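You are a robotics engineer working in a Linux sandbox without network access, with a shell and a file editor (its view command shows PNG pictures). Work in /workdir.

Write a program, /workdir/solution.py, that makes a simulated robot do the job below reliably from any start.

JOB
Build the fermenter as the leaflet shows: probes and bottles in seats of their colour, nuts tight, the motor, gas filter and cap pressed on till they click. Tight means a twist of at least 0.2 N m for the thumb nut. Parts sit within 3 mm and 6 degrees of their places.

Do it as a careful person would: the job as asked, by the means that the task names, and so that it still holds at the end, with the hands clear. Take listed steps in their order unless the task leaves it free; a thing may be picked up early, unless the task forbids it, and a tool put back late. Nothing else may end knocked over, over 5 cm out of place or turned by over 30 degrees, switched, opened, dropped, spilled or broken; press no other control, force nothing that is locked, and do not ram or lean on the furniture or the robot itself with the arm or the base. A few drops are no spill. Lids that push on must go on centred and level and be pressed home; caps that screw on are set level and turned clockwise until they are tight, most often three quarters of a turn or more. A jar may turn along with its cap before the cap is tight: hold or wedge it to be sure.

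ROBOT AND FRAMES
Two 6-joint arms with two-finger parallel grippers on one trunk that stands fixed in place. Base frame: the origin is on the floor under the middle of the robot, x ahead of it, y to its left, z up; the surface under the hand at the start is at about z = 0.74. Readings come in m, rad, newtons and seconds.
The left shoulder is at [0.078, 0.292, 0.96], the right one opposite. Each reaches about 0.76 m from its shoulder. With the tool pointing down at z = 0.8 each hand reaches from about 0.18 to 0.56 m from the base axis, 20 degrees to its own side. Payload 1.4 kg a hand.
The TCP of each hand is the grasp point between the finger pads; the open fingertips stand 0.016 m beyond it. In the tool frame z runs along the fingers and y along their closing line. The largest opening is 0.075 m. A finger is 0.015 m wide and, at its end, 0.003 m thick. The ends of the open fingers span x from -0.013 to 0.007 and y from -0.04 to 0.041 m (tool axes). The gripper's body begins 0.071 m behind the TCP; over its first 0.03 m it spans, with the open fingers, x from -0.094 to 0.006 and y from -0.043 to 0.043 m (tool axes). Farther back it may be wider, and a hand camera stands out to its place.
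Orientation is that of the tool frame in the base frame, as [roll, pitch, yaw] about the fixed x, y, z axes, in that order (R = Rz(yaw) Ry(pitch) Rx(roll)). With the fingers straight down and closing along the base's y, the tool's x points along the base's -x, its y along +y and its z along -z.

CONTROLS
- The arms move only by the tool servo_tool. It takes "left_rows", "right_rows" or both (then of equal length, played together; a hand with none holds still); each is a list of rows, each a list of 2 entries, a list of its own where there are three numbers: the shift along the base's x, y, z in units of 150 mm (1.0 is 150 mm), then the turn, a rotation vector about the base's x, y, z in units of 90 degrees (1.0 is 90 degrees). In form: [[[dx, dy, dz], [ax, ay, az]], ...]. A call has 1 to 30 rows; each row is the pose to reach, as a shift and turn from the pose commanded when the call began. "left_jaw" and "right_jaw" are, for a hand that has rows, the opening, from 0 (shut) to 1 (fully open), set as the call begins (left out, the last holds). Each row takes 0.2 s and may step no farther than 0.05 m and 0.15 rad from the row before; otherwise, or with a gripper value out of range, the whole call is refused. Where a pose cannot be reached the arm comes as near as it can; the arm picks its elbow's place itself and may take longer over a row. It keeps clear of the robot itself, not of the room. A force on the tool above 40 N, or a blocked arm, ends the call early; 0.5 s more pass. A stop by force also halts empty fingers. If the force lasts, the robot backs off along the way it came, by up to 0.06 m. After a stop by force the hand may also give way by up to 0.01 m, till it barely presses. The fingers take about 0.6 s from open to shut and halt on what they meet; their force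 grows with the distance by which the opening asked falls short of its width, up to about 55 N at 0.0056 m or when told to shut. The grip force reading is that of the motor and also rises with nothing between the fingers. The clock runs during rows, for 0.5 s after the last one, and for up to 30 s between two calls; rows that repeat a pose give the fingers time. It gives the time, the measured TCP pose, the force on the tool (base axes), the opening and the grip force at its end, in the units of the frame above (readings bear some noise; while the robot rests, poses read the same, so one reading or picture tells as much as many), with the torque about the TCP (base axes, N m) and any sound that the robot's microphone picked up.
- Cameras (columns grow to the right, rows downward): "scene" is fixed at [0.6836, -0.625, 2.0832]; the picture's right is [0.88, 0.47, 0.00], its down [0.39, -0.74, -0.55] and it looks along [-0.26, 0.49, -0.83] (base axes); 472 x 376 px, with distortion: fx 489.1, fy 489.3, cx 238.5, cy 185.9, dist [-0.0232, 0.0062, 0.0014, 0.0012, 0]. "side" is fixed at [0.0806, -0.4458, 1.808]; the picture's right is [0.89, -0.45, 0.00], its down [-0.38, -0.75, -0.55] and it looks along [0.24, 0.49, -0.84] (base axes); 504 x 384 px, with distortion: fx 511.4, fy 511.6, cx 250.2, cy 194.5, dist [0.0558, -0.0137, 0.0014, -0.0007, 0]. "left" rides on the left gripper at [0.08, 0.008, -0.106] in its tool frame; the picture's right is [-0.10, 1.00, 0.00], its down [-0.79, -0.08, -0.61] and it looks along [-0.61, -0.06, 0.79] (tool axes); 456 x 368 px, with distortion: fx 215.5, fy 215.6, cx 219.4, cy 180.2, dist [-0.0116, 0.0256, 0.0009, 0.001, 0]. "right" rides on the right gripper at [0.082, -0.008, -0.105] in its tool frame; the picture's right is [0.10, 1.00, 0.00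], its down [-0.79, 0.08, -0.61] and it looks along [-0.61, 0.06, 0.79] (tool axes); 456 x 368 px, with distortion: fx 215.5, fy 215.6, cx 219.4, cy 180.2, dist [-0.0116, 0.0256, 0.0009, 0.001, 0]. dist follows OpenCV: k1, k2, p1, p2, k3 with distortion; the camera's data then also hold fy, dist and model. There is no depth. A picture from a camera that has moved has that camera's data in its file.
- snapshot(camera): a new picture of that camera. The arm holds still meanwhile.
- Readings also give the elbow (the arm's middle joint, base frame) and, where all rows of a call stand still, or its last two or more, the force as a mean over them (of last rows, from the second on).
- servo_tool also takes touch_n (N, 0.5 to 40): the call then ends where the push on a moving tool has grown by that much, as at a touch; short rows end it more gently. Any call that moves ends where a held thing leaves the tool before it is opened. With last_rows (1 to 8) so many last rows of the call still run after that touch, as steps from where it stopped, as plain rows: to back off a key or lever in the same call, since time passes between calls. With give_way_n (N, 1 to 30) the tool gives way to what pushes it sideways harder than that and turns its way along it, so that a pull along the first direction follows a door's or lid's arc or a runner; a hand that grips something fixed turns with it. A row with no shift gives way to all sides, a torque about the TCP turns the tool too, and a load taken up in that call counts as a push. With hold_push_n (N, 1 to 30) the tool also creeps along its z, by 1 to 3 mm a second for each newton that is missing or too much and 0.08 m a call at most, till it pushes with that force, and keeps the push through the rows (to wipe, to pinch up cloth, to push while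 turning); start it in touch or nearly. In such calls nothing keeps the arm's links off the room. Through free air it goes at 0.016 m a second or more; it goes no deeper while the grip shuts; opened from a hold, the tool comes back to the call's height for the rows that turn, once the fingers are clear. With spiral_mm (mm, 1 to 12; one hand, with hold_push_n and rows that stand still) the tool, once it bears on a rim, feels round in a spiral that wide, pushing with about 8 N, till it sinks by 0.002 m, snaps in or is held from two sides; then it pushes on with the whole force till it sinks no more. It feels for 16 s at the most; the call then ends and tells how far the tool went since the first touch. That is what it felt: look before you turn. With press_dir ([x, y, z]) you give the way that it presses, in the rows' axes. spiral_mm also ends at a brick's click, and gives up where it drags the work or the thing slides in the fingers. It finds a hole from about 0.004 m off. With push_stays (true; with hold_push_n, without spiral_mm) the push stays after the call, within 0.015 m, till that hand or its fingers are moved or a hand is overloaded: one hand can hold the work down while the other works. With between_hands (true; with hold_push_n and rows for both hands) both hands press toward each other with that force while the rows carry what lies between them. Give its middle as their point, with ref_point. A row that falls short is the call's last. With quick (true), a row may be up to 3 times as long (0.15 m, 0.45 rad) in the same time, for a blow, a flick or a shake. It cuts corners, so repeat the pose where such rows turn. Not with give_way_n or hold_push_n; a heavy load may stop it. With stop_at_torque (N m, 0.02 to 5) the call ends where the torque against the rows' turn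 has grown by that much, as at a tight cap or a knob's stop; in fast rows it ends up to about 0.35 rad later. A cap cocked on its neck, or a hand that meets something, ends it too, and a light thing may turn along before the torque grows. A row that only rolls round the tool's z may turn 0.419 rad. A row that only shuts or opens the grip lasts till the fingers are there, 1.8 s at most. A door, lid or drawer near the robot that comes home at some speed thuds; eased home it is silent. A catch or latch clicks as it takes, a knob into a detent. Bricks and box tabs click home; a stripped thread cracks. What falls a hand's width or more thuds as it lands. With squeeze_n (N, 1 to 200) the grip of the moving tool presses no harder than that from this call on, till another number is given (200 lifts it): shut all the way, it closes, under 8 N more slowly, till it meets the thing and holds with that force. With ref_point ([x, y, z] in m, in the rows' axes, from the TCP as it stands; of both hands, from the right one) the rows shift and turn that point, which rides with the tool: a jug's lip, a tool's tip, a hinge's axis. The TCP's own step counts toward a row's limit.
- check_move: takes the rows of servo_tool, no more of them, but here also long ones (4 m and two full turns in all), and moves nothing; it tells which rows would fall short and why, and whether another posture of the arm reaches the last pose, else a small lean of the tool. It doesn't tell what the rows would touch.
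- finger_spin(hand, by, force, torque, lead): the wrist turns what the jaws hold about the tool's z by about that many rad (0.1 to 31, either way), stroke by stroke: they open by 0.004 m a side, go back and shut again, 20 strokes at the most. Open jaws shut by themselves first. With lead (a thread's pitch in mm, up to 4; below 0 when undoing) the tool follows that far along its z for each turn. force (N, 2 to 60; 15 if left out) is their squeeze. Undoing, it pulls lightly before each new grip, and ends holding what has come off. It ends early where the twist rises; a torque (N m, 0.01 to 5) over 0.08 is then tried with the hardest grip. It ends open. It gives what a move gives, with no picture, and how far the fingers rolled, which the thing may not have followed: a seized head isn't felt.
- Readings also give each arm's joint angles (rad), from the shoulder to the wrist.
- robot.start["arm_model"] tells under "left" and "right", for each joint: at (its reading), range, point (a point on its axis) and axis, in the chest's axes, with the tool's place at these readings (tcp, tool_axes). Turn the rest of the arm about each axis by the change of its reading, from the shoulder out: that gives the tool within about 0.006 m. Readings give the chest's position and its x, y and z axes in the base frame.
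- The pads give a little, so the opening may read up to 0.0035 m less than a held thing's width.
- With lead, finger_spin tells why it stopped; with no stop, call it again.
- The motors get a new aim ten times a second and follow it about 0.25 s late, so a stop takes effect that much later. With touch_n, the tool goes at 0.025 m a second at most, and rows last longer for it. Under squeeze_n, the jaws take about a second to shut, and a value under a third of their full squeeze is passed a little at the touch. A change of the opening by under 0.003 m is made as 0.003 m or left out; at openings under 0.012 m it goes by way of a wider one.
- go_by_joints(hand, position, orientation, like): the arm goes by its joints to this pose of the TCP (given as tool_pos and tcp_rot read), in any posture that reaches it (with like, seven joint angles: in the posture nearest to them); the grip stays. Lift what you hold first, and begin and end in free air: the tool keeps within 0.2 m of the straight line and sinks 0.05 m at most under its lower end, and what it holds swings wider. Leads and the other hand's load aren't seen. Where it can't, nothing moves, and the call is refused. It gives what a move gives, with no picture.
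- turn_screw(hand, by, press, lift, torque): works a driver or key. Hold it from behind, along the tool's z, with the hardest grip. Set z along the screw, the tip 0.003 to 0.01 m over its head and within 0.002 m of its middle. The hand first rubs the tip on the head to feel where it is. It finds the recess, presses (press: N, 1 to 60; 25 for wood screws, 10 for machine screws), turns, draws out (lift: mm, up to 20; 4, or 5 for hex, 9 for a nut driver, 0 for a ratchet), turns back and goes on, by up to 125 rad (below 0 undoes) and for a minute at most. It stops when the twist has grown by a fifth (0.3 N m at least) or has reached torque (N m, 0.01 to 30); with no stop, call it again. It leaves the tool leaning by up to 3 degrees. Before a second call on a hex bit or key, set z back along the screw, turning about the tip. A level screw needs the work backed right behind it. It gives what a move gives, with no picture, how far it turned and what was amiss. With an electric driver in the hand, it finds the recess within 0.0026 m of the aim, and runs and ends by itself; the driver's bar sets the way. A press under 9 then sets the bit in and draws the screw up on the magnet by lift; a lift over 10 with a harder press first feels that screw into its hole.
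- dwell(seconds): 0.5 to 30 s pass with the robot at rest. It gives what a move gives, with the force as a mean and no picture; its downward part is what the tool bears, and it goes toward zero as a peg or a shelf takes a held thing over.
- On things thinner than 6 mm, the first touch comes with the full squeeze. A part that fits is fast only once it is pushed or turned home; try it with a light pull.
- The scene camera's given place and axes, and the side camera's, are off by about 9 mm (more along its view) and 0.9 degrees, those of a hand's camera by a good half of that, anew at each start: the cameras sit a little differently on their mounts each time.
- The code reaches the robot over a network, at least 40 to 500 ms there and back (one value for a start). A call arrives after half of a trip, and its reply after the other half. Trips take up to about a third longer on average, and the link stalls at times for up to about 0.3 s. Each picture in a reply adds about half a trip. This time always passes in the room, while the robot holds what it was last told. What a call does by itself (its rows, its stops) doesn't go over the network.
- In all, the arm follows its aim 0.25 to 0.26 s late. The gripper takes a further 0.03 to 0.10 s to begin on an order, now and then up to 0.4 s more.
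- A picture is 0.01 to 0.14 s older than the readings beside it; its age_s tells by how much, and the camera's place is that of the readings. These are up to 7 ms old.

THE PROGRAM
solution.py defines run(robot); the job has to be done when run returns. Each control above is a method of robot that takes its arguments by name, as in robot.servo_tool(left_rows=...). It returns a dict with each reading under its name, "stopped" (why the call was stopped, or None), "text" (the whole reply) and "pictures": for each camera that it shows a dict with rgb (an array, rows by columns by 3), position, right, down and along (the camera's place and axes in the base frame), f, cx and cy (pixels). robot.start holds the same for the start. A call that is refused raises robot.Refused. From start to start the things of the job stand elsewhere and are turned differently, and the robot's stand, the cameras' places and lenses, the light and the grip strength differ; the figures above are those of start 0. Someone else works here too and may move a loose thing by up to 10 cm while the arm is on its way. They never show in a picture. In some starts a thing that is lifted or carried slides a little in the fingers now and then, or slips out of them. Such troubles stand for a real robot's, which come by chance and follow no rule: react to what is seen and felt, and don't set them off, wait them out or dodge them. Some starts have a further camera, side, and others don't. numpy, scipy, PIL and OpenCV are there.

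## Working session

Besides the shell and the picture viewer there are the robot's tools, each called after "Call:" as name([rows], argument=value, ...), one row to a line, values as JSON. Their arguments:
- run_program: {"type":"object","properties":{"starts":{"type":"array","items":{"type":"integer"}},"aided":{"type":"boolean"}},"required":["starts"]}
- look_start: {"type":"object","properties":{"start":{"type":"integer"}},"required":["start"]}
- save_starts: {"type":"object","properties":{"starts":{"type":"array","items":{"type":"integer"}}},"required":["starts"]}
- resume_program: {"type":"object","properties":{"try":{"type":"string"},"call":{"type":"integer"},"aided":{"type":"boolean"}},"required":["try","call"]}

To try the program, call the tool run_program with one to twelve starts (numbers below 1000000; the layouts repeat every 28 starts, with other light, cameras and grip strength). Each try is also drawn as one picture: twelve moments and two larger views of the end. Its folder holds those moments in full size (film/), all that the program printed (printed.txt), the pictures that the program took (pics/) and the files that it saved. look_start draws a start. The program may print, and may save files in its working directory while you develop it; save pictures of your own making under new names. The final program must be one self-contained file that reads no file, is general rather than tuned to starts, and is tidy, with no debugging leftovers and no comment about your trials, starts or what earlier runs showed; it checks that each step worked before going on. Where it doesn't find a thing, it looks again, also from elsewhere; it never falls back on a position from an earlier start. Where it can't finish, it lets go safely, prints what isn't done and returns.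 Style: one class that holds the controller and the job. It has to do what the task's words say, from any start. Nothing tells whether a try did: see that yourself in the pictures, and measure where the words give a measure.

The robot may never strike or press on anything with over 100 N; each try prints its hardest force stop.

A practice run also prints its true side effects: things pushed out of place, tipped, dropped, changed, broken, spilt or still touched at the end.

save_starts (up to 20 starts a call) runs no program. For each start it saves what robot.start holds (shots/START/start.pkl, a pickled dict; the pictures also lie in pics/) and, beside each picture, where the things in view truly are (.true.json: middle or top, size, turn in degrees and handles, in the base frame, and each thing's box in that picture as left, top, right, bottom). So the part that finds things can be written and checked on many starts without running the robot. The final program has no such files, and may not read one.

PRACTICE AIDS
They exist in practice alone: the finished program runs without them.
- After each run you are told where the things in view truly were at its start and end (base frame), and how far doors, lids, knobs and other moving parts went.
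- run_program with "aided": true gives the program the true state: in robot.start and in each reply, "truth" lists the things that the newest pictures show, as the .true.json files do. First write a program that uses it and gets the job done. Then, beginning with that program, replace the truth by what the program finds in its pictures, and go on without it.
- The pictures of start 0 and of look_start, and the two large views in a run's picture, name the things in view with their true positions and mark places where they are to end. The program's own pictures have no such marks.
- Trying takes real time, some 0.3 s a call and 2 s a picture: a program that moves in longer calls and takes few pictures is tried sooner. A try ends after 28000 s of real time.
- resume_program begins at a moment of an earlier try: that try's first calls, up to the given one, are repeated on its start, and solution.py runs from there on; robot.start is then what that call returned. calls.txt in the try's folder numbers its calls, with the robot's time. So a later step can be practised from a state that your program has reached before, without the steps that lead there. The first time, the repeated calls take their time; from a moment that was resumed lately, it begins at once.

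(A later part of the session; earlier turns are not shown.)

```bash
cd /workdir && for s in 0 3 4 6 11 13; do echo "== $s"; awk '/STEP 16/{p=1} p{print}' runs/019_start$s/log.txt | grep "plan\|jaws (0,)" | sed 's/.*plan \(....\).*\(tilt [0-9]*\).*/\1 \2/; s/.*op \([0-9.]*\) .*/op \1/' | tr '\n' ' '; echo; done; awk '/STEP 16/{p=1} p{print} /STEP 17/{exit}' runs/019_start0/log.txt | cut -c1-200; grep -A12 "STEP 16" runs/018_start10/log.txt | cut -c1-150
```

```text
== 0
acid tilt 45 op 34.2 alka tilt 20 op 26.6 alka tilt 20 op 26.2 alka tilt 20 op 26.2 alka tilt 20 op 26.6 alka tilt 20 op 26.6 alka tilt 20 op 26.6 alka tilt 20 op 26.6 alka tilt 20 op 26.2 
== 3
acid tilt 30 op 26.6 acid tilt 30 op 26.6 acid tilt 30 op 26.6 acid tilt 30 op 26.6 acid tilt 35 op 26.6 acid tilt 35 op 26.6 acid tilt 35 op 34.8 
== 4
acid tilt 5 op 26.3 acid tilt 5 op 26.6 acid tilt 5 op 26.6 acid tilt 5 op 26.3 acid tilt 5 op 26.6 acid tilt 5 op 26.6 acid tilt 5 op 26.6 acid tilt 5 op 26.6 
== 6
acid tilt 5 op 26.6 acid tilt 5 op 26.6 acid tilt 5 op 26.6 acid tilt 5 op 26.6 acid tilt 10 op 26.6 acid tilt 5 op 26.6 acid tilt 5 op 26.6 acid tilt 10 op 26.6 
== 11
acid tilt 40 op 26.5 acid tilt 45 op 26.5 acid tilt 45 op 34.6 alka tilt 45 alka tilt 45 op 26.5 alka tilt 45 op 26.5 alka tilt 45 op 26.5 alka tilt 45 op 26.2 alka tilt 45 op 26.5 alka tilt 45 op 34.3 
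== 13
acid tilt 5 op 26.6 acid tilt 5 op 26.6 acid tilt 10 op 26.6 acid tilt 10 op 26.6 acid tilt 10 op 26.6 acid tilt 10 op 26.6 acid tilt 10 op 26.6 acid tilt 5 op 26.6 
[740 p122 1552s c75] ==== STEP 16 acid bottle
[740 p122 1552s c75] plan acid bottle left cost 6.5 [ 395.  -248.8  810.9] tilt 45 hd -60 0.054000000000000006 home
[743 p122 1563s c76]  cross l [ 395.  -248.8  852.9] tilt 45 hd -60 err [-1.6  3.2 -9.7]
[744 p123 1563s c76] look l rack:0.72/70/1.2 acid b:0.61/76/0.2 alkali:0.81/45/5.1
[745 p123 1566s c76]  slide err [-1.3  0.8 -6.4] op 53.6 F [-0.9  1.2 -0.6] M [0.0, -0.03, -0.02]
[746 p123 1568s c76]  steer [-1.3  0.8] -> [-0.5 -0.4] 1
[747 p123 1570s c76]  jaws (0,) op 34.2 F [-2.4  2.9 -1.1] M [-0.03, -0.05, 0.0] 33.4
[748 p123 1572s c76]  slide err [ 1.9 -3.3 -0.5] op 34.2 F [-1.2  0.9  0.5] M [-0.03, -0.04, 0.02]
[749 p124 1572s c76] look l rack:0.72/67/0.6 acid b:0.43/84/0.7 alkali:0.75/47/0.7
[749 p124 1572s c76]  hold moved [-0.4 -0.   0.6][  9.5 -23.8  -9.5] TRUE [  15.3 -458.3   67. ] z [ 29. 105.] tilt 1 yaw -55.0 est [  15.3 -461.4   67.1]
[751 p124 1582s c76]  cross l [436.5 315.9 853. ] tilt 44 hd -30 err [-3.9  0.7 -2.3]
[752 p125 1582s c77] look l base:0.40/265/0.3 rack:0.01/7/0.0 cage:0.04/31/0.2 ring:0.79/18/0.4 head:0.65/45/0.5 nut:0.39/45/1.2 stirre:0.04/6/0.1 yellow:0.39/13/0.7 green :0.47/40/0.2 blue p:0.50/56/
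[752 p125 1582s c77]  hold moved [-0.3 -0.   0.4][-1.8  2.2  1.8] TRUE [ 49.3 111.7  83. ] z [ 44. 122.] tilt 2 yaw -25.0 est [ 51.3 110.4  82.4]
[753 p125 1584s c77]  dip in berth [-6.9  0.2 25.4] axis [33.6  2.5] gates [19.8] want 5.3 dq [-0.5 13.9 -1.4  2.3  0.1  0.8] op 34.2 F [-0.6 -0.8  1. ] M [0.0, 0.04, 0.02]
[755 p125 1587s c77]  steer [-9.9 -0.4] -> [-0.4 -0. ] 2
[756 p126 1587s c77] look l base:0.42/272/0.3 rack:0.04/20/0.1 cage:0.03/26/0.1 ring:0.67/20/0.6 head:0.69/45/0.2 nut:0.85/6/0.1 nut:0.33/37/0.4 stirre:0.10/6/0.1 green :0.36/45/0.2 blue p:0.47/32/0.2
[756 p126 1587s c77]  hold moved [-0.1 -0.   0.1][-0.4 -1.1  0.3] TRUE [ 58.3 112.7  84. ] z [ 45. 122.] tilt 1 yaw -25.0 est [ 59.8 111.2  83. ]
[757 p126 1590s c77]  steer [-0.5  0.2] -> [-0.3  0.1] 1
[758 p126 1592s c77]  dip in berth [ 0.9 -0.8 16.5] axis [16.3  9.9] gates [19.8] want 18.0 dq [ -0.7  44.2  -1.4 -11.3  -4.7   1.6] op 34.2 F [-0.4 -0.3  1.2] M [-0.02, 0.04, 0.01]
[759 p126 1594s c77]  slide err [ 1.  -0.4  2.6] op 34.2 F [ 1.1 -0.6 -1.4] M [-0.03, -0.02, 0.03]
[761 p126 1597s c77]  press (4,) False in berth [ 1.2 -1.8 -0.3] axis [-7.3  9.5] op 34.2 F [0.7 0.1 1.4] M [0.03, 0.05, -0.01]
[762 p126 1598s c77]  jaws (0.0412,) op 41.4 F [0.1 0.4 0. ] M [-0.04, 0.03, 0.0] 0.0
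[763 p126 1601s c77]  slide err [2.2 0.5 1.5] op 41.4 F [ 0.8 -0.2  0. ] M [-0.02, -0.01, 0.04]
[764 p127 1601s c78] look l base:0.41/243/0.7 rack:0.20/10/0.7 cage:0.05/27/0.1 ring:0.73/21/0.7 head:0.60/51/0.4 nut:0.88/9/0.1 nut:0.60/41/1.7 stirre:0.24/5/1.3 green :0.38/50/1.0 blue p:0.56/38/0.6
[764 p127 1601s c78]  LET GO acid bottle True in berth [0.  0.1 0.4] axis [-6.9 -1.2] TRUE [ 54.3 109.7  53. ] z [15. 91.] tilt 0 yaw -25.0 est [ 55.  110.1  52.7]
[764 p127 1601s c78] ==== STEP 17 alkali bottle
[1006 p125 1968s c55] ==== STEP 16 acid bottle
[1006 p125 1968s c55] plan left cost 2.4 [ 339.4 -198.7  816. ] tilt 30 hd -60 home
[1009 p125 1980s c56]  cross l [ 339.4 -198.7  857. ] tilt 30 hd -60 err [-2.1 -0.5 -0.3]
[1010 p126 1980s c56] look l rack:0.84/133/0.6 acid b:0.81/84/1.7 vial:0.72/34/0.5
[1011 p126 1983s c56]  slide err [-3.3 -1.5  5.3] op 44.9 F [0.3 0.1 0.4] M [0.04, -0.03, -0.02]
[1019 p126 1995s c56]  steer [-3.3 -1.5] -> [-0.9  1.5] 8
[1020 p126 1998s c56]  jaws (0,) op 35.2 F [ 1.7 -1.9  1.5] M [0.07, 0.01, 0.03] 35.8
[1020 p126 1998s c56] Traceback (most recent call last):
  File "solution.py", line 1616, in run
    s=Builder(Spy(robot)); s.build()
                           ~~~~~~~^^
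  File "solution.py", line 1546, in build
    self.assemble()
```

```bash
cd /workdir && ls && wc -l src/*.py dev.py dev2.py cfg.py && cat cfg.py && cat mk.sh
```

```text
__pycache__
an2.py
an3.py
an4.py
armfit.py
b2.py
bundle.py
cfg.py
cl.py
coarse.py
coarse20.pkl
coarse27.pkl
coarse35.pkl
dev.py
dev2.py
e1.py
e2.py
ed.py
ex1.py
ex2.py
ex3.py
ex4.py
ex5.py
ex_base.py
fake.py
fit20.pkl
fit27.pkl
fit35.pkl
fitfinger.py
fk.sh
geo.py
kfit.py
kin.py
lay.py
leaf.py
mk.sh
mounts.pkl
off.py
old
ov.py
par.json
par0.json
pics
prog.py
resume.txt
runs
sheet.py
shots
sm.py
solution.py
src
start0
t.py
t2.py
tab.py
tab2.py
tools.py
v
    20 src/a_head.py
   160 src/b_math.py
    29 src/c_paints.py
   407 src/d_vision.py
   206 src/e_parts.py
   150 src/f_state.py
   164 src/g_motion.py
   144 src/h_search.py
   422 src/i_job.py
    70 dev.py
    71 dev2.py
     5 cfg.py
  1848 total
STOP=19; TMAX=2000
def after(s):
    global TIGHT_TWIST
    if D.start in (4,11):
        TIGHT_TWIST=2.5; s.screw(s.parts[5],.4,.1,200)
cd /workdir; cat src/*.py > prog.py
if [ "$1" = dev ]; then (echo 'import os; os.environ["OPENBLAS_NUM_THREADS"]="1"'; cat prog.py dev.py dev2.py cfg.py) > solution.py; else cp prog.py solution.py; fi
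python -c "import solution"
```

```bash
cd /workdir && cat src/e_parts.py
```

```text
# ---------------------------------------------------------------- the hand

FULL_OPENING = 75 * MM
PINCH = np.array([-2.5, 0, 4]) * MM
CROWDING_COST = np.array([0, 0.3, 1, 3, 8, 20, 500])
WOBBLE = doubt(0.5, 2)
RUNG = 30 * MM
RUNGS = np.array([pose(UP * RUNG)] + [pose((*polar(10 * MM, angle), RUNG)) for angle in range(0, 360, 60)])
DETOUR_COST = 7
CALLS_IN_STEP = 12
ATTEMPTS = 8
SPINS = np.arange(0, 360, 15) * DEG
TRIALS = np.array([(0, 0)] * 2 + [polar(0.45 * np.sqrt(k), 137.5 * k) for k in range(1, 16)]) * MM
TRUNK_MIDDLE, TRUNK_GUARD = (0, 0, 0.828), (0.168, 0.455, 0.035)


def pointing(heading, tilt):
    """The attitude of a tool that leans from straight down toward a heading, its camera behind."""
    return hinge(UP, heading) @ hinge((0, 1, 0), np.pi - np.asarray(tilt))


def lifted(tools, height):
    """Tool poses higher up; close to the trunk, which overhangs the table, also farther out."""
    tools = raised(tools, height)
    tools[..., 0, 3] += np.clip(0.195 - tools[..., 0, 3], 0, 0.6 * height)
    return tools


def finger_shape(opening):
    tip = [(6, 0, 14.7), (6, 2.5, 14.7), (-3.3, 0, 16), (-3.3, 2, 16)]
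    middle = [(6, 0, -12), (6, 7.3, -12), (-11.2, 0, 9.9), (-11.2, 2.5, 9.9)]
    root = [(6, 0, -50.6), (6, 23.4, -50.6), (-58.8, 0, -60), (-58.8, 22, -60), (6, 0, -60), (6, 23, -60)]
    return make_shape(blocks=[(np.add(corners, (0, opening / MM / 2, 0)) * (1, side, 1), "robot")
                              for corners in (tip + middle, middle + root) for side in (-1, 1)])


def palm_shape(opening):
    inner, outer = opening / MM / 2 - 1, opening / MM / 2 + 25
    return make_shape(blocks=[(box(-94, 7, -48, 48, -100, -52), "void"), (box(-30, 7, inner, outer, -62, -44), "void"),
                              (box(-30, 7, -outer, -inner, -62, -44), "void")])


def hand_points(opening):
    """Points on the fingers, palm, wrist and camera, each with the share of a margin that it
    should keep above what lies under it."""
    points = []
    for z in (16, 13, 10, 5, 0, -6, -12, -18, -25, -31, -38, -44, -56):
        back = np.interp(z, (-44, -38, -25, -12, 0, 10, 16), (-94, -68, -43, -29, -18, -11, -3))
        thickness = np.interp(z, (-50, -12, 16), (23.5, 7.3, 2.3))
        xs = np.linspace(back, 6 if z < 16 else 2, int((6 - back) / 9) + 2)
        points += [(x, side * (opening / MM / 2 + y), z) for x in xs for y in (0, thickness) for side in (-1, 1)]
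    points += itertools.product((-94, -60, -27, 6), (-46, -23, 0, 23, 46), (-54, -85))
    points += [(*np.add(polar(40, a), (-44, 0)), z) for a in range(0, 360, 45) for z in range(-120, -281, -32)]
    points += itertools.product((73, 88, 103), (-20, 0, 20), (-101, -133))
    points += [(x, 0, -114) for x in range(10, 70, 12)]
    points = np.array(points, float) * MM
    return points, np.clip((5 * MM - points[:, 2]) / (50 * MM), 0, 1)


def forearm_points(chain):
    along = chain.points[3] - chain.points[2]
    around = hinge(unit(along), np.arange(6) * 60 * DEG)[:, :3, :3] @ chain.axes[2] * 38 * MM
    return np.vstack([chain.points[2] + share * along + around for share in np.linspace(0, 1, 9)])


def scatter(frames, points):
    """Many points in each of many frames."""
    return points @ frames[:, :3, :3].swapaxes(1, 2) + frames[:, None, :3, 3]


def crowding(reliefs, spots, shares=1.0):
    """For each set of spots, the cost of the narrowest margin around the things that it breaks."""
    broken = spots[..., 2:] < heights_at(reliefs, spots) + np.outer(shares, MARGINS).astype(np.float32)
    return CROWDING_COST[broken.any(1).sum(1)]


# ---------------------------------------------------------------- the parts (mm, degrees, newtons)

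POSTS = [polar(77.9, angle) for angle in (0, 110, -110)]
PORTS = {paint: polar(36, 72 * k) for k, paint in enumerate(("red", "green", "blue", "yellow", "black"))}
SEATS = {"orange": (55.3, 110), "blue": (55.3, -110), "black": (-65.8, -112.8)}
RACK_HOLES = 0, -45, -90, -135, -180
WIDE_HOLE = 45
DECK, RACK_TOP, HEAD_TOP, PORT_TOP, BOSS_TOP, POST_TOP = 14.3, 120.3, 10.8, 22, 30, 148.3


def bottle_shape(paint):
    return make_shape([stack((18, 52.5, "white"), ((18, 11.2), 60.5, "white"), (13.5, 76, paint))])


SHAPES = {
    "robot": make_shape([stack((48, 250, "robot"), at=(60, y), foot=119) for y in (-300, 300)],
                        [(box(-85, 163, -450, 450, 55, 119), "robot")]),
    "leaflet": make_shape(blocks=[([(x, y, z) for x, z in ((0, 5.5), (2, 4), (150.6, 265.5), (152.6, 264))
                                    for y in (-210, 210)], "paper")]),
    "base": make_shape([tube(60.4, 65.7, DECK, 41, "black"), tube(11.2, 15.4, DECK, 34.2, "black", SEATS["black"])]
                       + [tube(18.5, 22.3, DECK, 34.1, paint, SEATS[paint]) for paint in ("orange", "blue")]
                       + [stack((3.9, POST_TOP, "steel"), at=post, foot=DECK) for post in POSTS],
                       [(box(-87.5, 97.3, -135.2, 134.6, 5.3, DECK), "white")]),
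    "rack": make_shape([disc(14.6, RACK_TOP, "steel", (0, WIDE_HOLE))],
                       [(box(-24, 24, -206.8, 72.8, 100.3, RACK_TOP), "white"),
                        (box(-24, 24, -206.8, -201.6, 3.7, 100.3), "white"),
                        (box(-24, 24, 67.6, 72.8, 3.7, 100.3), "white"), (box(-34, 34, -206.8, 72.8, 0, 3.7), "white")]),
    "vessel": make_shape([tube(53.6, 58.1, 96.9, 105, "glass")]),
    "cage": make_shape([tube(43.1, 49.6, 1.5, 2.5, "steel"), tube(43.1, 49.6, 86, 87.6, "steel")]),
    "ring": make_shape([(0, 0, [(59, 0, "red"), (62.8, 0, "red"), (62.8, 16, "red"), (51.9, 16, "red"),
                                (51.9, 10, "maroon"), (59, 10, "maroon"), (59, 0, "maroon")])]),
    "head": make_shape([tube(14.35, 18.85, HEAD_TOP, BOSS_TOP, "steel"), disc(14.35, HEAD_TOP, "void")]
                       + [tube(5.4, 10.35, HEAD_TOP, PORT_TOP, paint, at) for paint, at in PORTS.items()]
                       + [disc(5.4, HEAD_TOP, "void", at) for at in PORTS.values()]
                       + [disc(4.8, HEAD_TOP, "hole", post) for post in POSTS],
                       [([(*np.add(at, polar(radius, angle)), z) for z in (0, HEAD_TOP)
                          for at, radius, step in [((0, 0), 63.9, 10)] + [(post, 13.2, 20) for post in POSTS]
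                          for angle in range(0, 360, step)], "steel")]),
    "nut": make_shape([(0, 0, [(r, z, "gold") for r, z in ((4.7, 0), (8.5, 0), (8.5, 8.5), (13.2, 8.5), (13.2, 19),
                                                           (4.7, 19), (4.7, 0))])]),
    "stirrer": make_shape([stack((8.2, 8.6, "steel"), (3, 96.5, "steel"), (13.6, 112.4, "steel"), (17.9, 134, "steel"),
                                 (5.7, 144, "gold"))]),
    "yellow probe": make_shape([stack((2.4, 90.5, "steel"), (8.8, 120, "yellow"))]),
    "blue probe": make_shape([stack((4.9, 100.5, "glass"), (8.8, 131.6, "blue"), (4.7, 140, "gold"))]),
    "black tube": make_shape([stack((3, 108.4, "steel"), (8.8, 131.5, "black"), (2.6, 142, "steel"))]),
    "green tube": make_shape([stack((4.6, 17, "steel"), (3, 106.4, "steel"), (8.8, 135.7, "green"),
                                    (2.8, 146, "steel"))]),
    "condenser": make_shape([stack((4.6, 24.3, "steel"), (8.8, 43.4, "red"), (11, 86.4, "steel"),
                                   ((11, 8.9), 89.4, "steel"), (5.9, 100, "steel"))]),
    "motor": make_shape([stack((16, 12.3, "steel"), (19.6, 51.3, "black"), ((19.6, 13.9), 56.8, "black"),
                               (7.9, 57, "steel"))]),
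    "cap": make_shape([stack((11.85, 17.2, "red"))]),
    "filter": make_shape([(0, 0, [(0, 0, "white"), (7.8, 0, "white"), (7.8, 14, "white"), (13, 14, "white"),
                                  (13, 20.5, "white"), (11.1, 24.4, "white"), (7, 24.4, "green"),
                                  (2.1, 24.4, "white"), (2.1, 35, "white"), (0, 35, "white")])]),
    "acid bottle": bottle_shape("orange"),
    "alkali bottle": bottle_shape("blue"),
    "vial": make_shape([stack((10.9, 42, "beige"), ((10.9, 7.5), 48.7, "beige"), (9.3, 64, "black"))]),
}


def step(name, parent, seat, gates, pinch, width, wall=0, tilts=(-20, 50), weight=0.2, push=4, lies=None, hangs=0,
         spare=18, clear=0, drop=0, squeeze=40, release=7, aim=0.3, keyed=False, loose=False):
    """One step of the leaflet.

    seat: where the part's foot ends, in the frame of its parent.
    gates: the narrow places on the way there, as (height on the part, height on the parent).
    pinch, width, wall: the height, thickness and distance from the axis of what the fingers take.
    tilts: how far the hand may lean against the part's axis.
    lies: the height of the foot and the slope of the axis when the part lies on its side.
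    """
    return Record(name=name, parent=parent, seat=np.array(seat) * MM, gates=np.array(gates) * MM, pinch=pinch * MM,
                  width=width * MM, wall=wall * MM, tilts=tilts, weight=weight, push=push, hangs=hangs * MM,
                  spare=spare * MM, clear=clear * MM, drop=drop * MM, squeeze=squeeze, release=release * MM,
                  aim=aim * MM, keyed=keyed, loose=loose,
                  lies=[pose((-pinch * MM / 2, 0, lies[0] * MM), (0, (90 - lies[1]) * DEG, 0))] if lies else [])


def probe_step(name, paint, collar, pinch, lies, width=17.6, spare=18):
    return step(name, "head", (*PORTS[paint], PORT_TOP - collar), [(0, PORT_TOP)], pinch, width, tilts=(-20, 55),
                hangs=collar, lies=lies, spare=spare)


LEAFLET = [
    step("vessel", "base", (0, 0, DECK), [(0, 41)], 98, 6, wall=55.5, tilts=(-10, 40), weight=3.6, clear=POST_TOP,
         aim=0.8, loose=True),
    step("cage", "vessel", (0, 0, 5), [(0, 105)], 93, 5.5, wall=46.8, tilts=(-10, 55), weight=0.6, drop=21, release=4,
         aim=1.2, loose=True),
    step("ring", "vessel", (0, 0, 93), [(0, 105)], 17, 11, wall=57.4, tilts=(-10, 35)),
    step("head", "base", (0, 0, 123.8), [(0, POST_TOP)], 30, 37.7, tilts=(0, 35), weight=3.3, spare=4.5, release=4.5,
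         aim=0.5, keyed=True),
    *[step("nut", "base", (*post, 141.4), [(0, POST_TOP)], 18, 27, lies=(13.2, 0)) for post in POSTS],
    step("stirrer", "head", (0, 0, BOSS_TOP - 112.4), [(0, BOSS_TOP), (96.5, BOSS_TOP)], 129, 36, tilts=(-20, 50),
         weight=0.8, hangs=112.4, lies=(8.2, 4.9), aim=0.4),
    probe_step("yellow probe", "yellow", 90.5, 115, (2.4, 4)),
    probe_step("green tube", "green", 106.4, 132, (4.6, 2.3)),
    probe_step("black tube", "black", 108.4, 128, (3, 3)),
    probe_step("blue probe", "blue", 100.5, 128, (4.9, 2.2)),
    step("motor", "stirrer", (0, 0, 134), [(0, 144)], 42, 39.5, weight=1.0, push=28, lies=(19.6, 0)),
    probe_step("condenser", "red", 24.3, 101, (11, 0), width=11.8, spare=6.5),
    step("cap", "condenser", (0, 0, 89.4), [(0, 100)], 16, 23.7, push=28, lies=(11.85, 0)),
    step("filter", "green tube", (0, 0, 135.7), [(0, 146)], 21, 26, push=28, lies=(7.3, 20)),
    step("acid bottle", "base", (*SEATS["orange"], DECK), [(0, 34.1)], 70, 36, weight=0.5, lies=(18, 0)),
    step("alkali bottle", "base", (*SEATS["blue"], DECK), [(0, 34.1)], 70, 36, weight=0.5, lies=(18, 0)),
    step("vial", "base", (*SEATS["black"], DECK), [(0, 34.1)], 60, 21.8, lies=(11, 0)),
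]
THREAD_PITCH, THREAD_LENGTH, TIGHT_TWIST = 1.25 * MM, 7.45 * MM, 0.42
SEARCH_ORDER = ["base", "rack", "leaflet", "condenser", "yellow probe", "green tube", "blue probe", "black tube", "ring",
                "head", "vessel", "cage", "acid bottle", "alkali bottle", "motor", "stirrer", "vial", "filter", "cap", "nut"]


def grips(part, upright):
    """The poses of the tool in a part's frame in which it can be held, and the drawback of each."""
    tilts = range(part.tilts[0], part.tilts[1] + 1, 5) if upright else range(-175, 180, 10)
    sides = (-part.wall, part.wall) if part.wall else (0,)
    headings = range(0, 360, 18) if part.keyed else (0,)
    pinch = part.pinch if upright else min(part.pinch, SHAPES[part.name].height - 6 * MM)
    choices = list(itertools.product(tilts, (0,) if upright else (0, 4, 8), sides, headings))
    tools = [pose((0, side, pinch)) @ pointing(heading * DEG, tilt * DEG) @ pose(-PINCH - UP * shy * MM)
             for tilt, shy, side, heading in choices]
    return np.array(tools), np.array([min(((tilt - 8) / 18) ** 2, 5) + shy / 3 for tilt, shy, _, _ in choices])


def make_berth(parent, local, gates=(), clear=0.0, home=False):
    """A place to put a part, with its gates as (height on the part, lift at which it is met)."""
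    gates = [(height, level - height - local[2, 3]) for height, level in gates]
    rise = max(clear - local[2, 3], 10 * MM, *(entry for _, entry in gates)) + 13 * MM
    return Record(parent=parent, local=local, gates=gates, rise=rise, home=home, spin=0.0)
```

```bash
cd /workdir && head -c 29000 src/i_job.py
```

```text
    # ------------------------------------------------------------ planning

    def named(self, name):
        return next(thing for thing in self.things if thing.name == name)

    def home_berth(self, thing):
        part = thing.part
        return make_berth(self.named(part.parent), pose(part.seat), part.gates, part.clear, home=True)

    def final_frame(self, thing):
        return self.final_frame(self.named(thing.part.parent)) @ pose(thing.part.seat) if thing.part else frame_of(thing)

    def rack_berths(self, thing):
        taken = [other.local[1, 3] for other in self.parts if other.known and other.parent is self.rack]
        holes = [hole * MM for hole in ([WIDE_HOLE] if thing.name == "stirrer" else RACK_HOLES)]
        gates = [(height, RACK_TOP * MM) for height, _ in thing.part.gates]
        return [make_berth(self.rack, pose((0, hole, RACK_TOP * MM - thing.part.hangs)), gates)
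                for hole in holes if all(abs(hole - y) > 20 * MM for y in taken)]

    def table_berths(self, thing, reliefs, attitude=np.eye(4)):
        """Free places on the table: some between the arms and some near the thing."""
        seats = self.random.uniform((-0.2, -0.6, 0), (0.2, 0.55, 0), (1500, 3))
        spots, radius = apply(frame_of(self.base), seats), length(apply(attitude, thing.shape.skin)[:, :2]).max()
        rim = np.array([(*polar(radius * share, angle), 0) for share in (0.5, 1) for angle in range(0, 360, 30)])
        free = heights_at(reliefs[..., -1], spots[:, None] + rim).max(1) < TABLE_Z + MM
        free &= spots[:, 0] - radius > 0.2
        shared = np.max([length(spots - arm.chain.points[0]) for arm in self.arms], 0)
        berths = []
        for distance, count in ((shared, 10), (length(spots - frame_of(thing)[:3, 3]), 6)):
            for _ in range(count):
                if free.any():
                    seat = seats[np.where(free, distance, np.inf).argmin()]
                    free &= length(seats - seat) > 0.04
                    berths.append(make_berth(self.base, pose(seat, UP * self.random.uniform(1.6, 4.7)) @ attitude))
        return berths

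    def handling_costs(self, arm, frames, holds, rise, opening, reliefs):
        """The cost of holding a part at a pose and above it, for each hold and each of some poses."""
        tools = (frames @ holds[:, None]).reshape(-1, 4, 4)
        costs = np.where((tools[:, 2, 2] < 0.05) & (abs(tools[:, 2, 1]) < 0.45), 0, np.inf)
        for lift in (rise, 0, rise / 2):
            left = np.flatnonzero(np.isfinite(costs))
            if len(left):
                here = self.awkwardness(arm, lifted(tools[left], lift), opening, reliefs)
                costs[left] = np.maximum(costs[left], here)
        return costs.reshape(len(holds), -1)

    def berthing_costs(self, arm, thing, berth, holds, reliefs):
        part = thing.part
        spins, drop = SPINS[:1] if berth.home and part.keyed else SPINS, part.drop * berth.home
        return self.handling_costs(arm, raised(frame_of(berth), drop) @ hinge(UP, spins), holds, berth.rise - drop,
                                   part.width + part.release, reliefs)

    def rise_from_rest(self, thing):
        """How far a thing has to be lifted to come clear of where it rests."""
        if thing.parent is self.rack:
            return thing.part.hangs + 12 * MM
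        home = self.home_berth(thing)
        if home.parent.known and length(self.place_in(home, thing)[:2]) < 10 * MM:
            return home.rise
        return 30 * MM

    def takings(self, thing, frame, rise, reliefs, cramped=False):
        """For each arm and hold, the least cost of taking a thing at a pose, and the turn about it that does so.
        In a cramped place the fingers open less, and may come at a small thing aslant."""
        part = thing.part
        holds, drawbacks = grips(part, is_upright(frame))
        spins = np.arange(0, 360, 360 if part.keyed else 7.5 if cramped else 15)
        rolls = np.arange(-24, 25, 8) if cramped and thing.shape.reach < 30 * MM else [0]
        spins, rolls = np.transpose(list(itertools.product(spins, rolls)))
        turns = hinge(UP, spins * DEG) @ hinge((1, 0, 0), rolls * DEG, UP * part.pinch)
        opening = part.width + (min(part.spare, 9 * MM) if cramped else part.spare)
        costs = np.array([self.handling_costs(arm, frame @ turns, holds, rise, opening, reliefs) for arm in self.arms])
        costs += drawbacks[:, None] + np.square(rolls / 12) + 2 * cramped
        return Record(holds=holds, costs=costs.min(2), turns=turns[costs.argmin(2)], opening=opening)

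    def takings_from_rest(self, thing, reliefs):
        if any(arm.held is thing for arm in self.arms):
            costs = np.array([[0 if arm.held else np.inf] for arm in self.arms])
            return Record(holds=inverse(thing.local)[None], costs=costs, turns=costs, opening=None)
        place = thing, frame_of(thing), self.rise_from_rest(thing), reliefs
        roomy = self.takings(*place)
        if roomy.costs.min() < DETOUR_COST:
            return roomy
        return min(roomy, self.takings(*place, cramped=True), key=lambda takings: takings.costs.min())

    def best_move(self, thing, takings, berth, reliefs):
        costs = takings.costs.copy()
        for arm, cost in zip(self.arms, costs):
            usable = np.isfinite(cost)
            if usable.any():
                cost[usable] += self.berthing_costs(arm, thing, berth, takings.holds[usable], reliefs).min(1)
        side, hold = np.unravel_index(costs.argmin(), costs.shape)
        return Record(cost=costs.min(), arm=self.arms[side], hold=takings.holds[hold], turn=takings.turns[side, hold],
                      opening=takings.opening, berth=berth)

    def plan(self, thing):
        """The arm, the hold and the berth for a thing's next move: home, or where it can be taken anew."""
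        part, reliefs, home = thing.part, self.reliefs(thing), self.home_berth(thing)
        takings, upright = self.takings_from_rest(thing, reliefs), is_upright(frame_of(thing))
        require(np.isfinite(takings.costs.min()), "no hand can get at it")
        best, least = self.best_move(thing, takings, home, reliefs), takings.costs.min() + DETOUR_COST + 2
        for attitude in [np.eye(4)] + ([] if upright else part.lies[:1]):
            if best.cost < least:
                break
            stands = is_upright(attitude)
            holds = grips(part, stands)[0]
            onward = np.array([self.berthing_costs(arm, thing, home, holds, reliefs).min(1) for arm in self.arms])
            if not stands:
                onward = np.minimum(onward, np.where(holds[:, 2, 2] < -0.5, 3 * DETOUR_COST, np.inf))
            berths = self.rack_berths(thing) if part.hangs and stands else self.table_berths(thing, reliefs, attitude)
            for berth in berths:
                if best.cost < least + onward.min():
                    break
                move = self.best_move(thing, takings, berth, reliefs)
                if move.cost < best.cost:
                    anew = self.takings(thing, frame_of(berth), berth.rise, reliefs)
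                    move.cost += DETOUR_COST + (anew.costs + onward).min()
                    best = min(best, move, key=lambda move: move.cost)
        require(np.isfinite(best.cost), "no arm can bring it to its place")
        return best

    def plan_ahead(self, thing):
        """A move out of a place where the growing fermenter would keep the hands from a thing, if that pays."""
        later = self.reliefs(thing, self.parts[:self.parts.index(thing)])
        staying = self.takings_from_rest(thing, later).costs.min()
        if staying < 2 * DETOUR_COST:
            return None
        reliefs = self.reliefs(thing)
        takings = self.takings_from_rest(thing, reliefs)
        if not takings.costs.min() + DETOUR_COST < staying:
            return None
        moves = [self.best_move(thing, takings, berth, reliefs) for berth in self.table_berths(thing, reliefs)]
        for move in moves:
            move.cost += self.takings(thing, frame_of(move.berth), move.berth.rise, later).costs.min()
        return min((move for move in moves if move.cost < staying), key=lambda move: move.cost, default=None)

    # ------------------------------------------------------------ taking and putting

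    def take(self, thing, move):
        arm, part, rise = move.arm, thing.part, self.rise_from_rest(thing)

        def goal(lift=0.0):
            return lifted(frame_of(thing) @ move.turn @ move.hold, lift)

        def miss(tool):
            return apply(tool - goal(max(apply(tool - goal(), PINCH)[2], 0)), PINCH)[:2]

        over = apply(frame_of(thing), thing.shape.skin)[:, 2].max() - apply(goal(), PINCH)[2] + 14 * MM
        self.travel(arm, goal(over + 22 * MM), move.opening)
        self.look(arm)
        require(thing.seen, "it is not where it was")
        if move.opening < part.width + 10 * MM:
            self.slide(arm, goal(over + 3 * MM))
            self.look(arm)
            self.steer(arm, miss, 0.7 * MM)
        self.slide(arm, goal(), 7 * MM)
        if apply(frame_of(arm.tool) - goal(), PINCH)[2] > 2 * MM:
            self.dip(arm, PINCH, apply(frame_of(arm.tool) - goal(), PINCH)[2])
        require(apply(frame_of(arm.tool) - goal(), PINCH)[2] < 6 * MM, "the fingers met something")
        self.steer(arm, miss, MM)
        self.set_jaws(arm, 0, part.squeeze)
        require(self.is_gripped(arm, thing) and arm.opening < part.width + 3 * MM, "the fingers missed it")
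        slip = pose(-PINCH) @ inverse(frame_of(arm.tool)) @ goal() @ pose(PINCH)
        pinch = pose(PINCH + slip[:3, 3] * (1, 0, 1), rotation_vector(slip) * (0, 1, 0))
        local = pinch @ inverse(move.hold @ pose(PINCH))
        self.attach(thing, arm.tool, local, doubt(0.7, 25, move.hold @ pose(PINCH)))
        arm.held, thing.play = thing, doubt((3, 0.5, 3), (30, 90, 30), move.hold @ pose(PINCH))
        outward = np.clip(0.18 - apply(frame_of(thing), thing.shape.skin)[:, 0].min(), 0, 0.06)
        self.slide(arm, pose((outward, 0, rise)) @ frame_of(arm.tool), 15 * MM, free=False)
        self.check_hold(arm)

    def is_gripped(self, arm, thing):
        return arm.opening > max(thing.part.width - 5 * MM, MM)

    def check_hold(self, arm):
        require(self.is_gripped(arm, arm.held), "it slipped out of the fingers")
        self.look(arm)

    def put(self, arm, berth):
        thing = arm.held
        costs = self.berthing_costs(arm, thing, berth, inverse(thing.local)[None], self.reliefs())[0]
        require(np.isfinite(costs.min()), "it can't be put there as it is held")
        berth.spin, self.clicked = SPINS[costs.argmin()], False
        self.travel(arm, self.tool_over(berth, thing, berth.rise))
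        self.check_hold(arm)
        for gate in berth.gates:
            entries = (self.enter(arm, berth, *gate, trial) for trial in range(len(TRIALS)))
            require(any(entered and (gate is not berth.gates[-1] or self.seat(arm, berth)) for entered in entries),
                    "it would not go in")
        require(berth.gates or self.seat(arm, berth), "something is in the way")
        self.let_go(arm, berth)

    def tool_over(self, berth, thing, lift):
        return raised(frame_of(berth), lift) @ hinge(UP, berth.spin) @ inverse(thing.local)

    def place_in(self, berth, thing):
        return (frame_of(thing) - frame_of(berth))[:3, 3]

    def enter(self, arm, berth, height, entry, trial):
        """Tries to get the held part through a narrow place. The wrist aims it, a little aside in later trials.
        Then the shoulder alone dips it, since the other joints stick exactly where they are."""
        thing = arm.held
        keyed, spot = berth.home and thing.part.keyed, apply(thing.local, UP * height)

        def miss(tool):
            place = inverse(frame_of(berth)) @ tool @ thing.local
            sweep = joint_rates(arm.chain, arm.joints, spot)[SHOULDER, :3]
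            landing = apply(place, UP * height) - sweep * (place[2, 3] - entry) / sweep[2]
            return np.r_[landing[:2] - TRIALS[trial], [0.08 * rotation_vector(place)[2]] * keyed]

        def gap():
            return self.place_in(berth, thing)[2] - entry

        if not 0 < gap() < 25 * MM:
            self.slide(arm, self.tool_over(berth, thing, entry + 11 * MM), free=False)
        if gap() > 7 * MM:
            self.dip(arm, spot, gap() - 5 * MM)
        if trial % 3 < 2 - (trial > 2):
            self.steer(arm, miss, 1.2 * MM, WRIST[:2 + keyed])
            self.check_hold(arm)
        self.steer(arm, miss, thing.part.aim, WRIST[:2 + keyed])
        self.dip(arm, spot, gap() + 7 * MM)
        return gap() < -2.5 * MM

    def dip(self, arm, spot, depth):
        """Lowers a point of the tool by the shoulder alone."""
        shoulder = np.eye(6)[SHOULDER]
        angle = -depth / joint_rates(arm.chain, arm.joints, spot)[SHOULDER, 2]
        shares = np.r_[np.linspace(0, 1, int(depth / (4 * MM)) + 2)[1:], 1, 1]
        self.play(arm, self.aims_for(arm, arm.joints, shoulder) + np.outer(shares * angle, shoulder))

    def seat(self, arm, berth):
        """Takes the held part all the way down. Returns whether it got there, and clicked if it should."""
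        thing, part = arm.held, arm.held.part
        drop, push, loose = (part.drop, part.push, part.loose) if berth.home else (0, 2, False)
        self.slide(arm, self.tool_over(berth, thing, drop or 5 * MM * loose), 8 * MM, free=False)
        if loose:
            self.check_hold(arm)
            self.steer(arm, lambda tool: (tool @ thing.local - frame_of(berth))[:2, 3], 0.7 * MM)
            if drop:
                return self.place_in(berth, thing)[2] < drop + 10 * MM
            self.slide(arm, raised(frame_of(arm.tool), -self.place_in(berth, thing)[2]), 2 * MM, free=False)
        self.press(arm, push)
        return self.clicked if push > 10 else self.place_in(berth, thing)[2] < 2.5 * MM

    def press(self, arm, force):
        """Pushes the held part straight down, harder and harder, up to a force or a click."""
        for push in np.linspace(0, force, int(force / 9) + 2)[1:]:
            ways = np.linalg.solve(joint_rates(arm.chain, arm.joints, PINCH).T, (0, 0, -1, 0, 0, 0))
            aim = self.aims_for(arm, arm.joints, np.clip(ways, -1, 1), push)
            self.play(arm, [*np.linspace(arm.aim, aim, 4)[1:], aim])
            if self.clicked:
                break
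        self.play(arm, np.linspace(arm.aim, arm.joints, 3)[1:])

    def let_go(self, arm, berth):
        thing, part = arm.held, arm.held.part
        fall = self.place_in(berth, thing)[2] if berth.home and part.drop else 0
        local = inverse(frame_of(berth.parent)) @ raised(frame_of(thing), -fall)
        self.set_jaws(arm, arm.opening + part.release)
        arm.held, thing.play = None, doubt(3, (30, 30, 30 * part.keyed), pose(UP * part.pinch))
        self.attach(thing, berth.parent, local, thing.play / 4)
        if berth.parent.part:
            self.covariance[berth.parent.slot, berth.parent.slot] += doubt((0.5, 0.5, 0.1), 1)
        self.slide(arm, raised(frame_of(arm.tool), thing.shape.height - part.pinch + 35 * MM), free=False)
        self.look(arm)

    # ------------------------------------------------------------ the nuts

    def plan_stroke(self, nut):
        """The arm, the hold and a long clockwise run of spins by which a nut can be turned."""
        holds, drawbacks = grips(nut.part, True)
        reliefs, strokes, counts = self.reliefs(nut), [], np.arange(1, 13)
        for arm in self.arms:
            for hold, drawback, costs in zip(holds, drawbacks,
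                                             self.berthing_costs(arm, nut, self.home_berth(nut), holds, reliefs)):
                for first, spin in enumerate(SPINS):
                    cost = np.maximum.accumulate(np.roll(costs, -first))[counts] + drawback / 2 + 60 / counts
                    sweep = SPINS[counts[cost.argmin()]]
                    strokes.append(Record(cost=cost.min() + arm.parked, arm=arm, hold=hold, middle=spin + sweep / 2,
                                          sweep=sweep))
        best = min(strokes, key=lambda stroke: stroke.cost)
        require(np.isfinite(best.cost), "no arm can turn it")
        return best

    def turn(self, arm, tools, opening=None, **options):
        """Sets the fingers, if an opening is given, then sweeps quickly through some tool poses."""
        path = self.joints_for(arm, tools)
        aims = self.aims_for(arm, path, np.clip(np.gradient(path, axis=0) / 0.0008, -1, 1))
        pause = [self.aims_for(arm, arm.joints)] * (0 if opening is None else 2)
        self.play(arm, [*pause, *aims, aims[-1], aims[-1]], opening, quick=True, **options)

    def screw(self, nut, turns, pace, squeeze):
        """Turns a nut clockwise stroke by stroke, by an angle of pace at a time. Returns whether it became tight."""
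        stroke, berth = self.plan_stroke(nut), self.home_berth(nut)
        arm, opening = stroke.arm, nut.part.width + 12 * MM
        count = int(np.ceil(2 * np.pi * turns / stroke.sweep))
        sweep = 2 * np.pi * turns / count
        marks = stroke.middle + np.linspace(sweep, -sweep, int(sweep / pace) + 2) / 2

        def tools(start, end):
            spins = np.linspace(start, end, int(abs(end - start) / 0.36) + 2)
            return raised(frame_of(berth), self.place_in(berth, nut)[2]) @ hinge(UP, spins) @ stroke.hold

        self.travel(arm, raised(tools(*marks[:2])[0], 30 * MM), opening)
        self.look(arm)
        self.slide(arm, tools(*marks[:2])[0], 7 * MM)
        for done, (start, end) in itertools.product(range(count), zip(marks, marks[1:])):
            if done and start == marks[0]:
                self.turn(arm, tools(marks[-1], start), opening, squeeze_n=200)
            self.turn(arm, tools(start, end), 0 if start == marks[0] else None, squeeze_n=squeeze)
            nut.local = raised(nut.local, THREAD_PITCH * (end - start) / (2 * np.pi))
            if arm.moment[2] > TIGHT_TWIST:
                break
        tight = arm.moment[2] > TIGHT_TWIST
        self.set_jaws(arm, opening)
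        self.slide(arm, raised(frame_of(arm.tool), 30 * MM), free=False)
        self.covariance[nut.slot, nut.slot] += doubt((0.3, 0.3, 2), 5)
        self.look(arm)
        return tight

    def run_down(self, nut):
        """Runs a nut down till it nearly meets the head, which one tight nut alone would tip."""
        for _ in range(4):
            gap = self.place_in(self.home_berth(nut), nut)[2] + THREAD_LENGTH
            if gap < 2 * MM:
                return
            self.screw(nut, min(gap, THREAD_LENGTH) / THREAD_PITCH - 0.35, np.inf, 15)
        raise RuntimeError("it does not run down its thread")

    def tighten(self, nuts):
        for nut in nuts:
            require(self.screw(nut, 3, 0.15, 30), "it does not get tight")

    # ------------------------------------------------------------ the job

    def lose(self, thing):
        self.attach(thing, self.base, inverse(frame_of(self.base)) @ frame_of(thing), 0)
        thing.known = False

    def recover(self, thing):
        """Gets the hands clear after a mishap and sees whether a thing is still held, still in its place, or lost."""
        for arm in self.arms:
            if arm.held and not self.is_gripped(arm, arm.held):
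                self.lose(arm.held)
                arm.held = None
            if not arm.parked and not arm.held:
                self.set_jaws(arm, min(arm.opening + 5 * MM, FULL_OPENING))
                rungs = self.ladder(arm, frame_of(arm.tool), arm.opening, self.reliefs(thing))[0]
                self.glide(arm, rungs[:3], 20 * MM, free=False)
            if not arm.parked:
                self.look(arm)
                if thing.known and not thing.seen and not thing.placed and not arm.held:
                    self.lose(thing)

    def persist(self, thing, action):
        """Does something to a thing, starting over from what the cameras show whenever it goes wrong."""
        for left in reversed(range(ATTEMPTS)):
            try:
                if left < ATTEMPTS - 1:
                    self.recover(thing)
                if not thing.known:
                    self.search(thing)
                return action(thing)
            except (RuntimeError, self.robot.Refused) as trouble:
                print(f"{thing.name}: {trouble}")
        raise RuntimeError(f"gave up on the {thing.name}")

    def carry(self, thing, move):
        if not move.arm.held:
            self.take(thing, move)
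        self.put(move.arm, move.berth)

    def set_aside(self, thing):
        move = self.plan_ahead(thing)
        if move:
            self.carry(thing, move)

    def fit(self, thing):
        for _ in range(4):
            if not thing.placed:
                move = self.plan(thing)
                self.carry(thing, move)
                thing.placed = move.berth.home
        require(thing.placed, "it does not sit in its place")
        if thing.name == "nut":
            self.run_down(thing)
            nuts = [other for other in self.parts if other.name == "nut"]
            if thing is nuts[-1]:
                self.tighten(nuts)
        thing.done = True

    def prepare(self):
        for arm in self.arms:
            tool = frame_of(arm.tool)
            if tool[2, 3] < 0.98:
                self.slide(arm, raised(tool, 0.99 - tool[2, 3]), 25 * MM)
        for arm in self.arms:
            self.calibrate(arm)
        self.locate(self.rack)
        self.locate(self.leaflet)
        self.survey(self.things, frame_of(self.base)[:3, 3], (0.33, 0.62), 20)

    def assemble(self):
        for thing in self.parts:
            if thing.name in ("vessel", "head") and not thing.done:
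                for other in self.parts[self.parts.index(thing) + 1:]:
                    if other.known and other.parent is self.base:
                        self.persist(other, self.set_aside)
            self.persist(thing, self.fit)

    def build(self):
        self.prepare()
        self.assemble()
        for arm in self.arms:
            self.park(arm)


def run(robot):
    Builder(robot).build()
```

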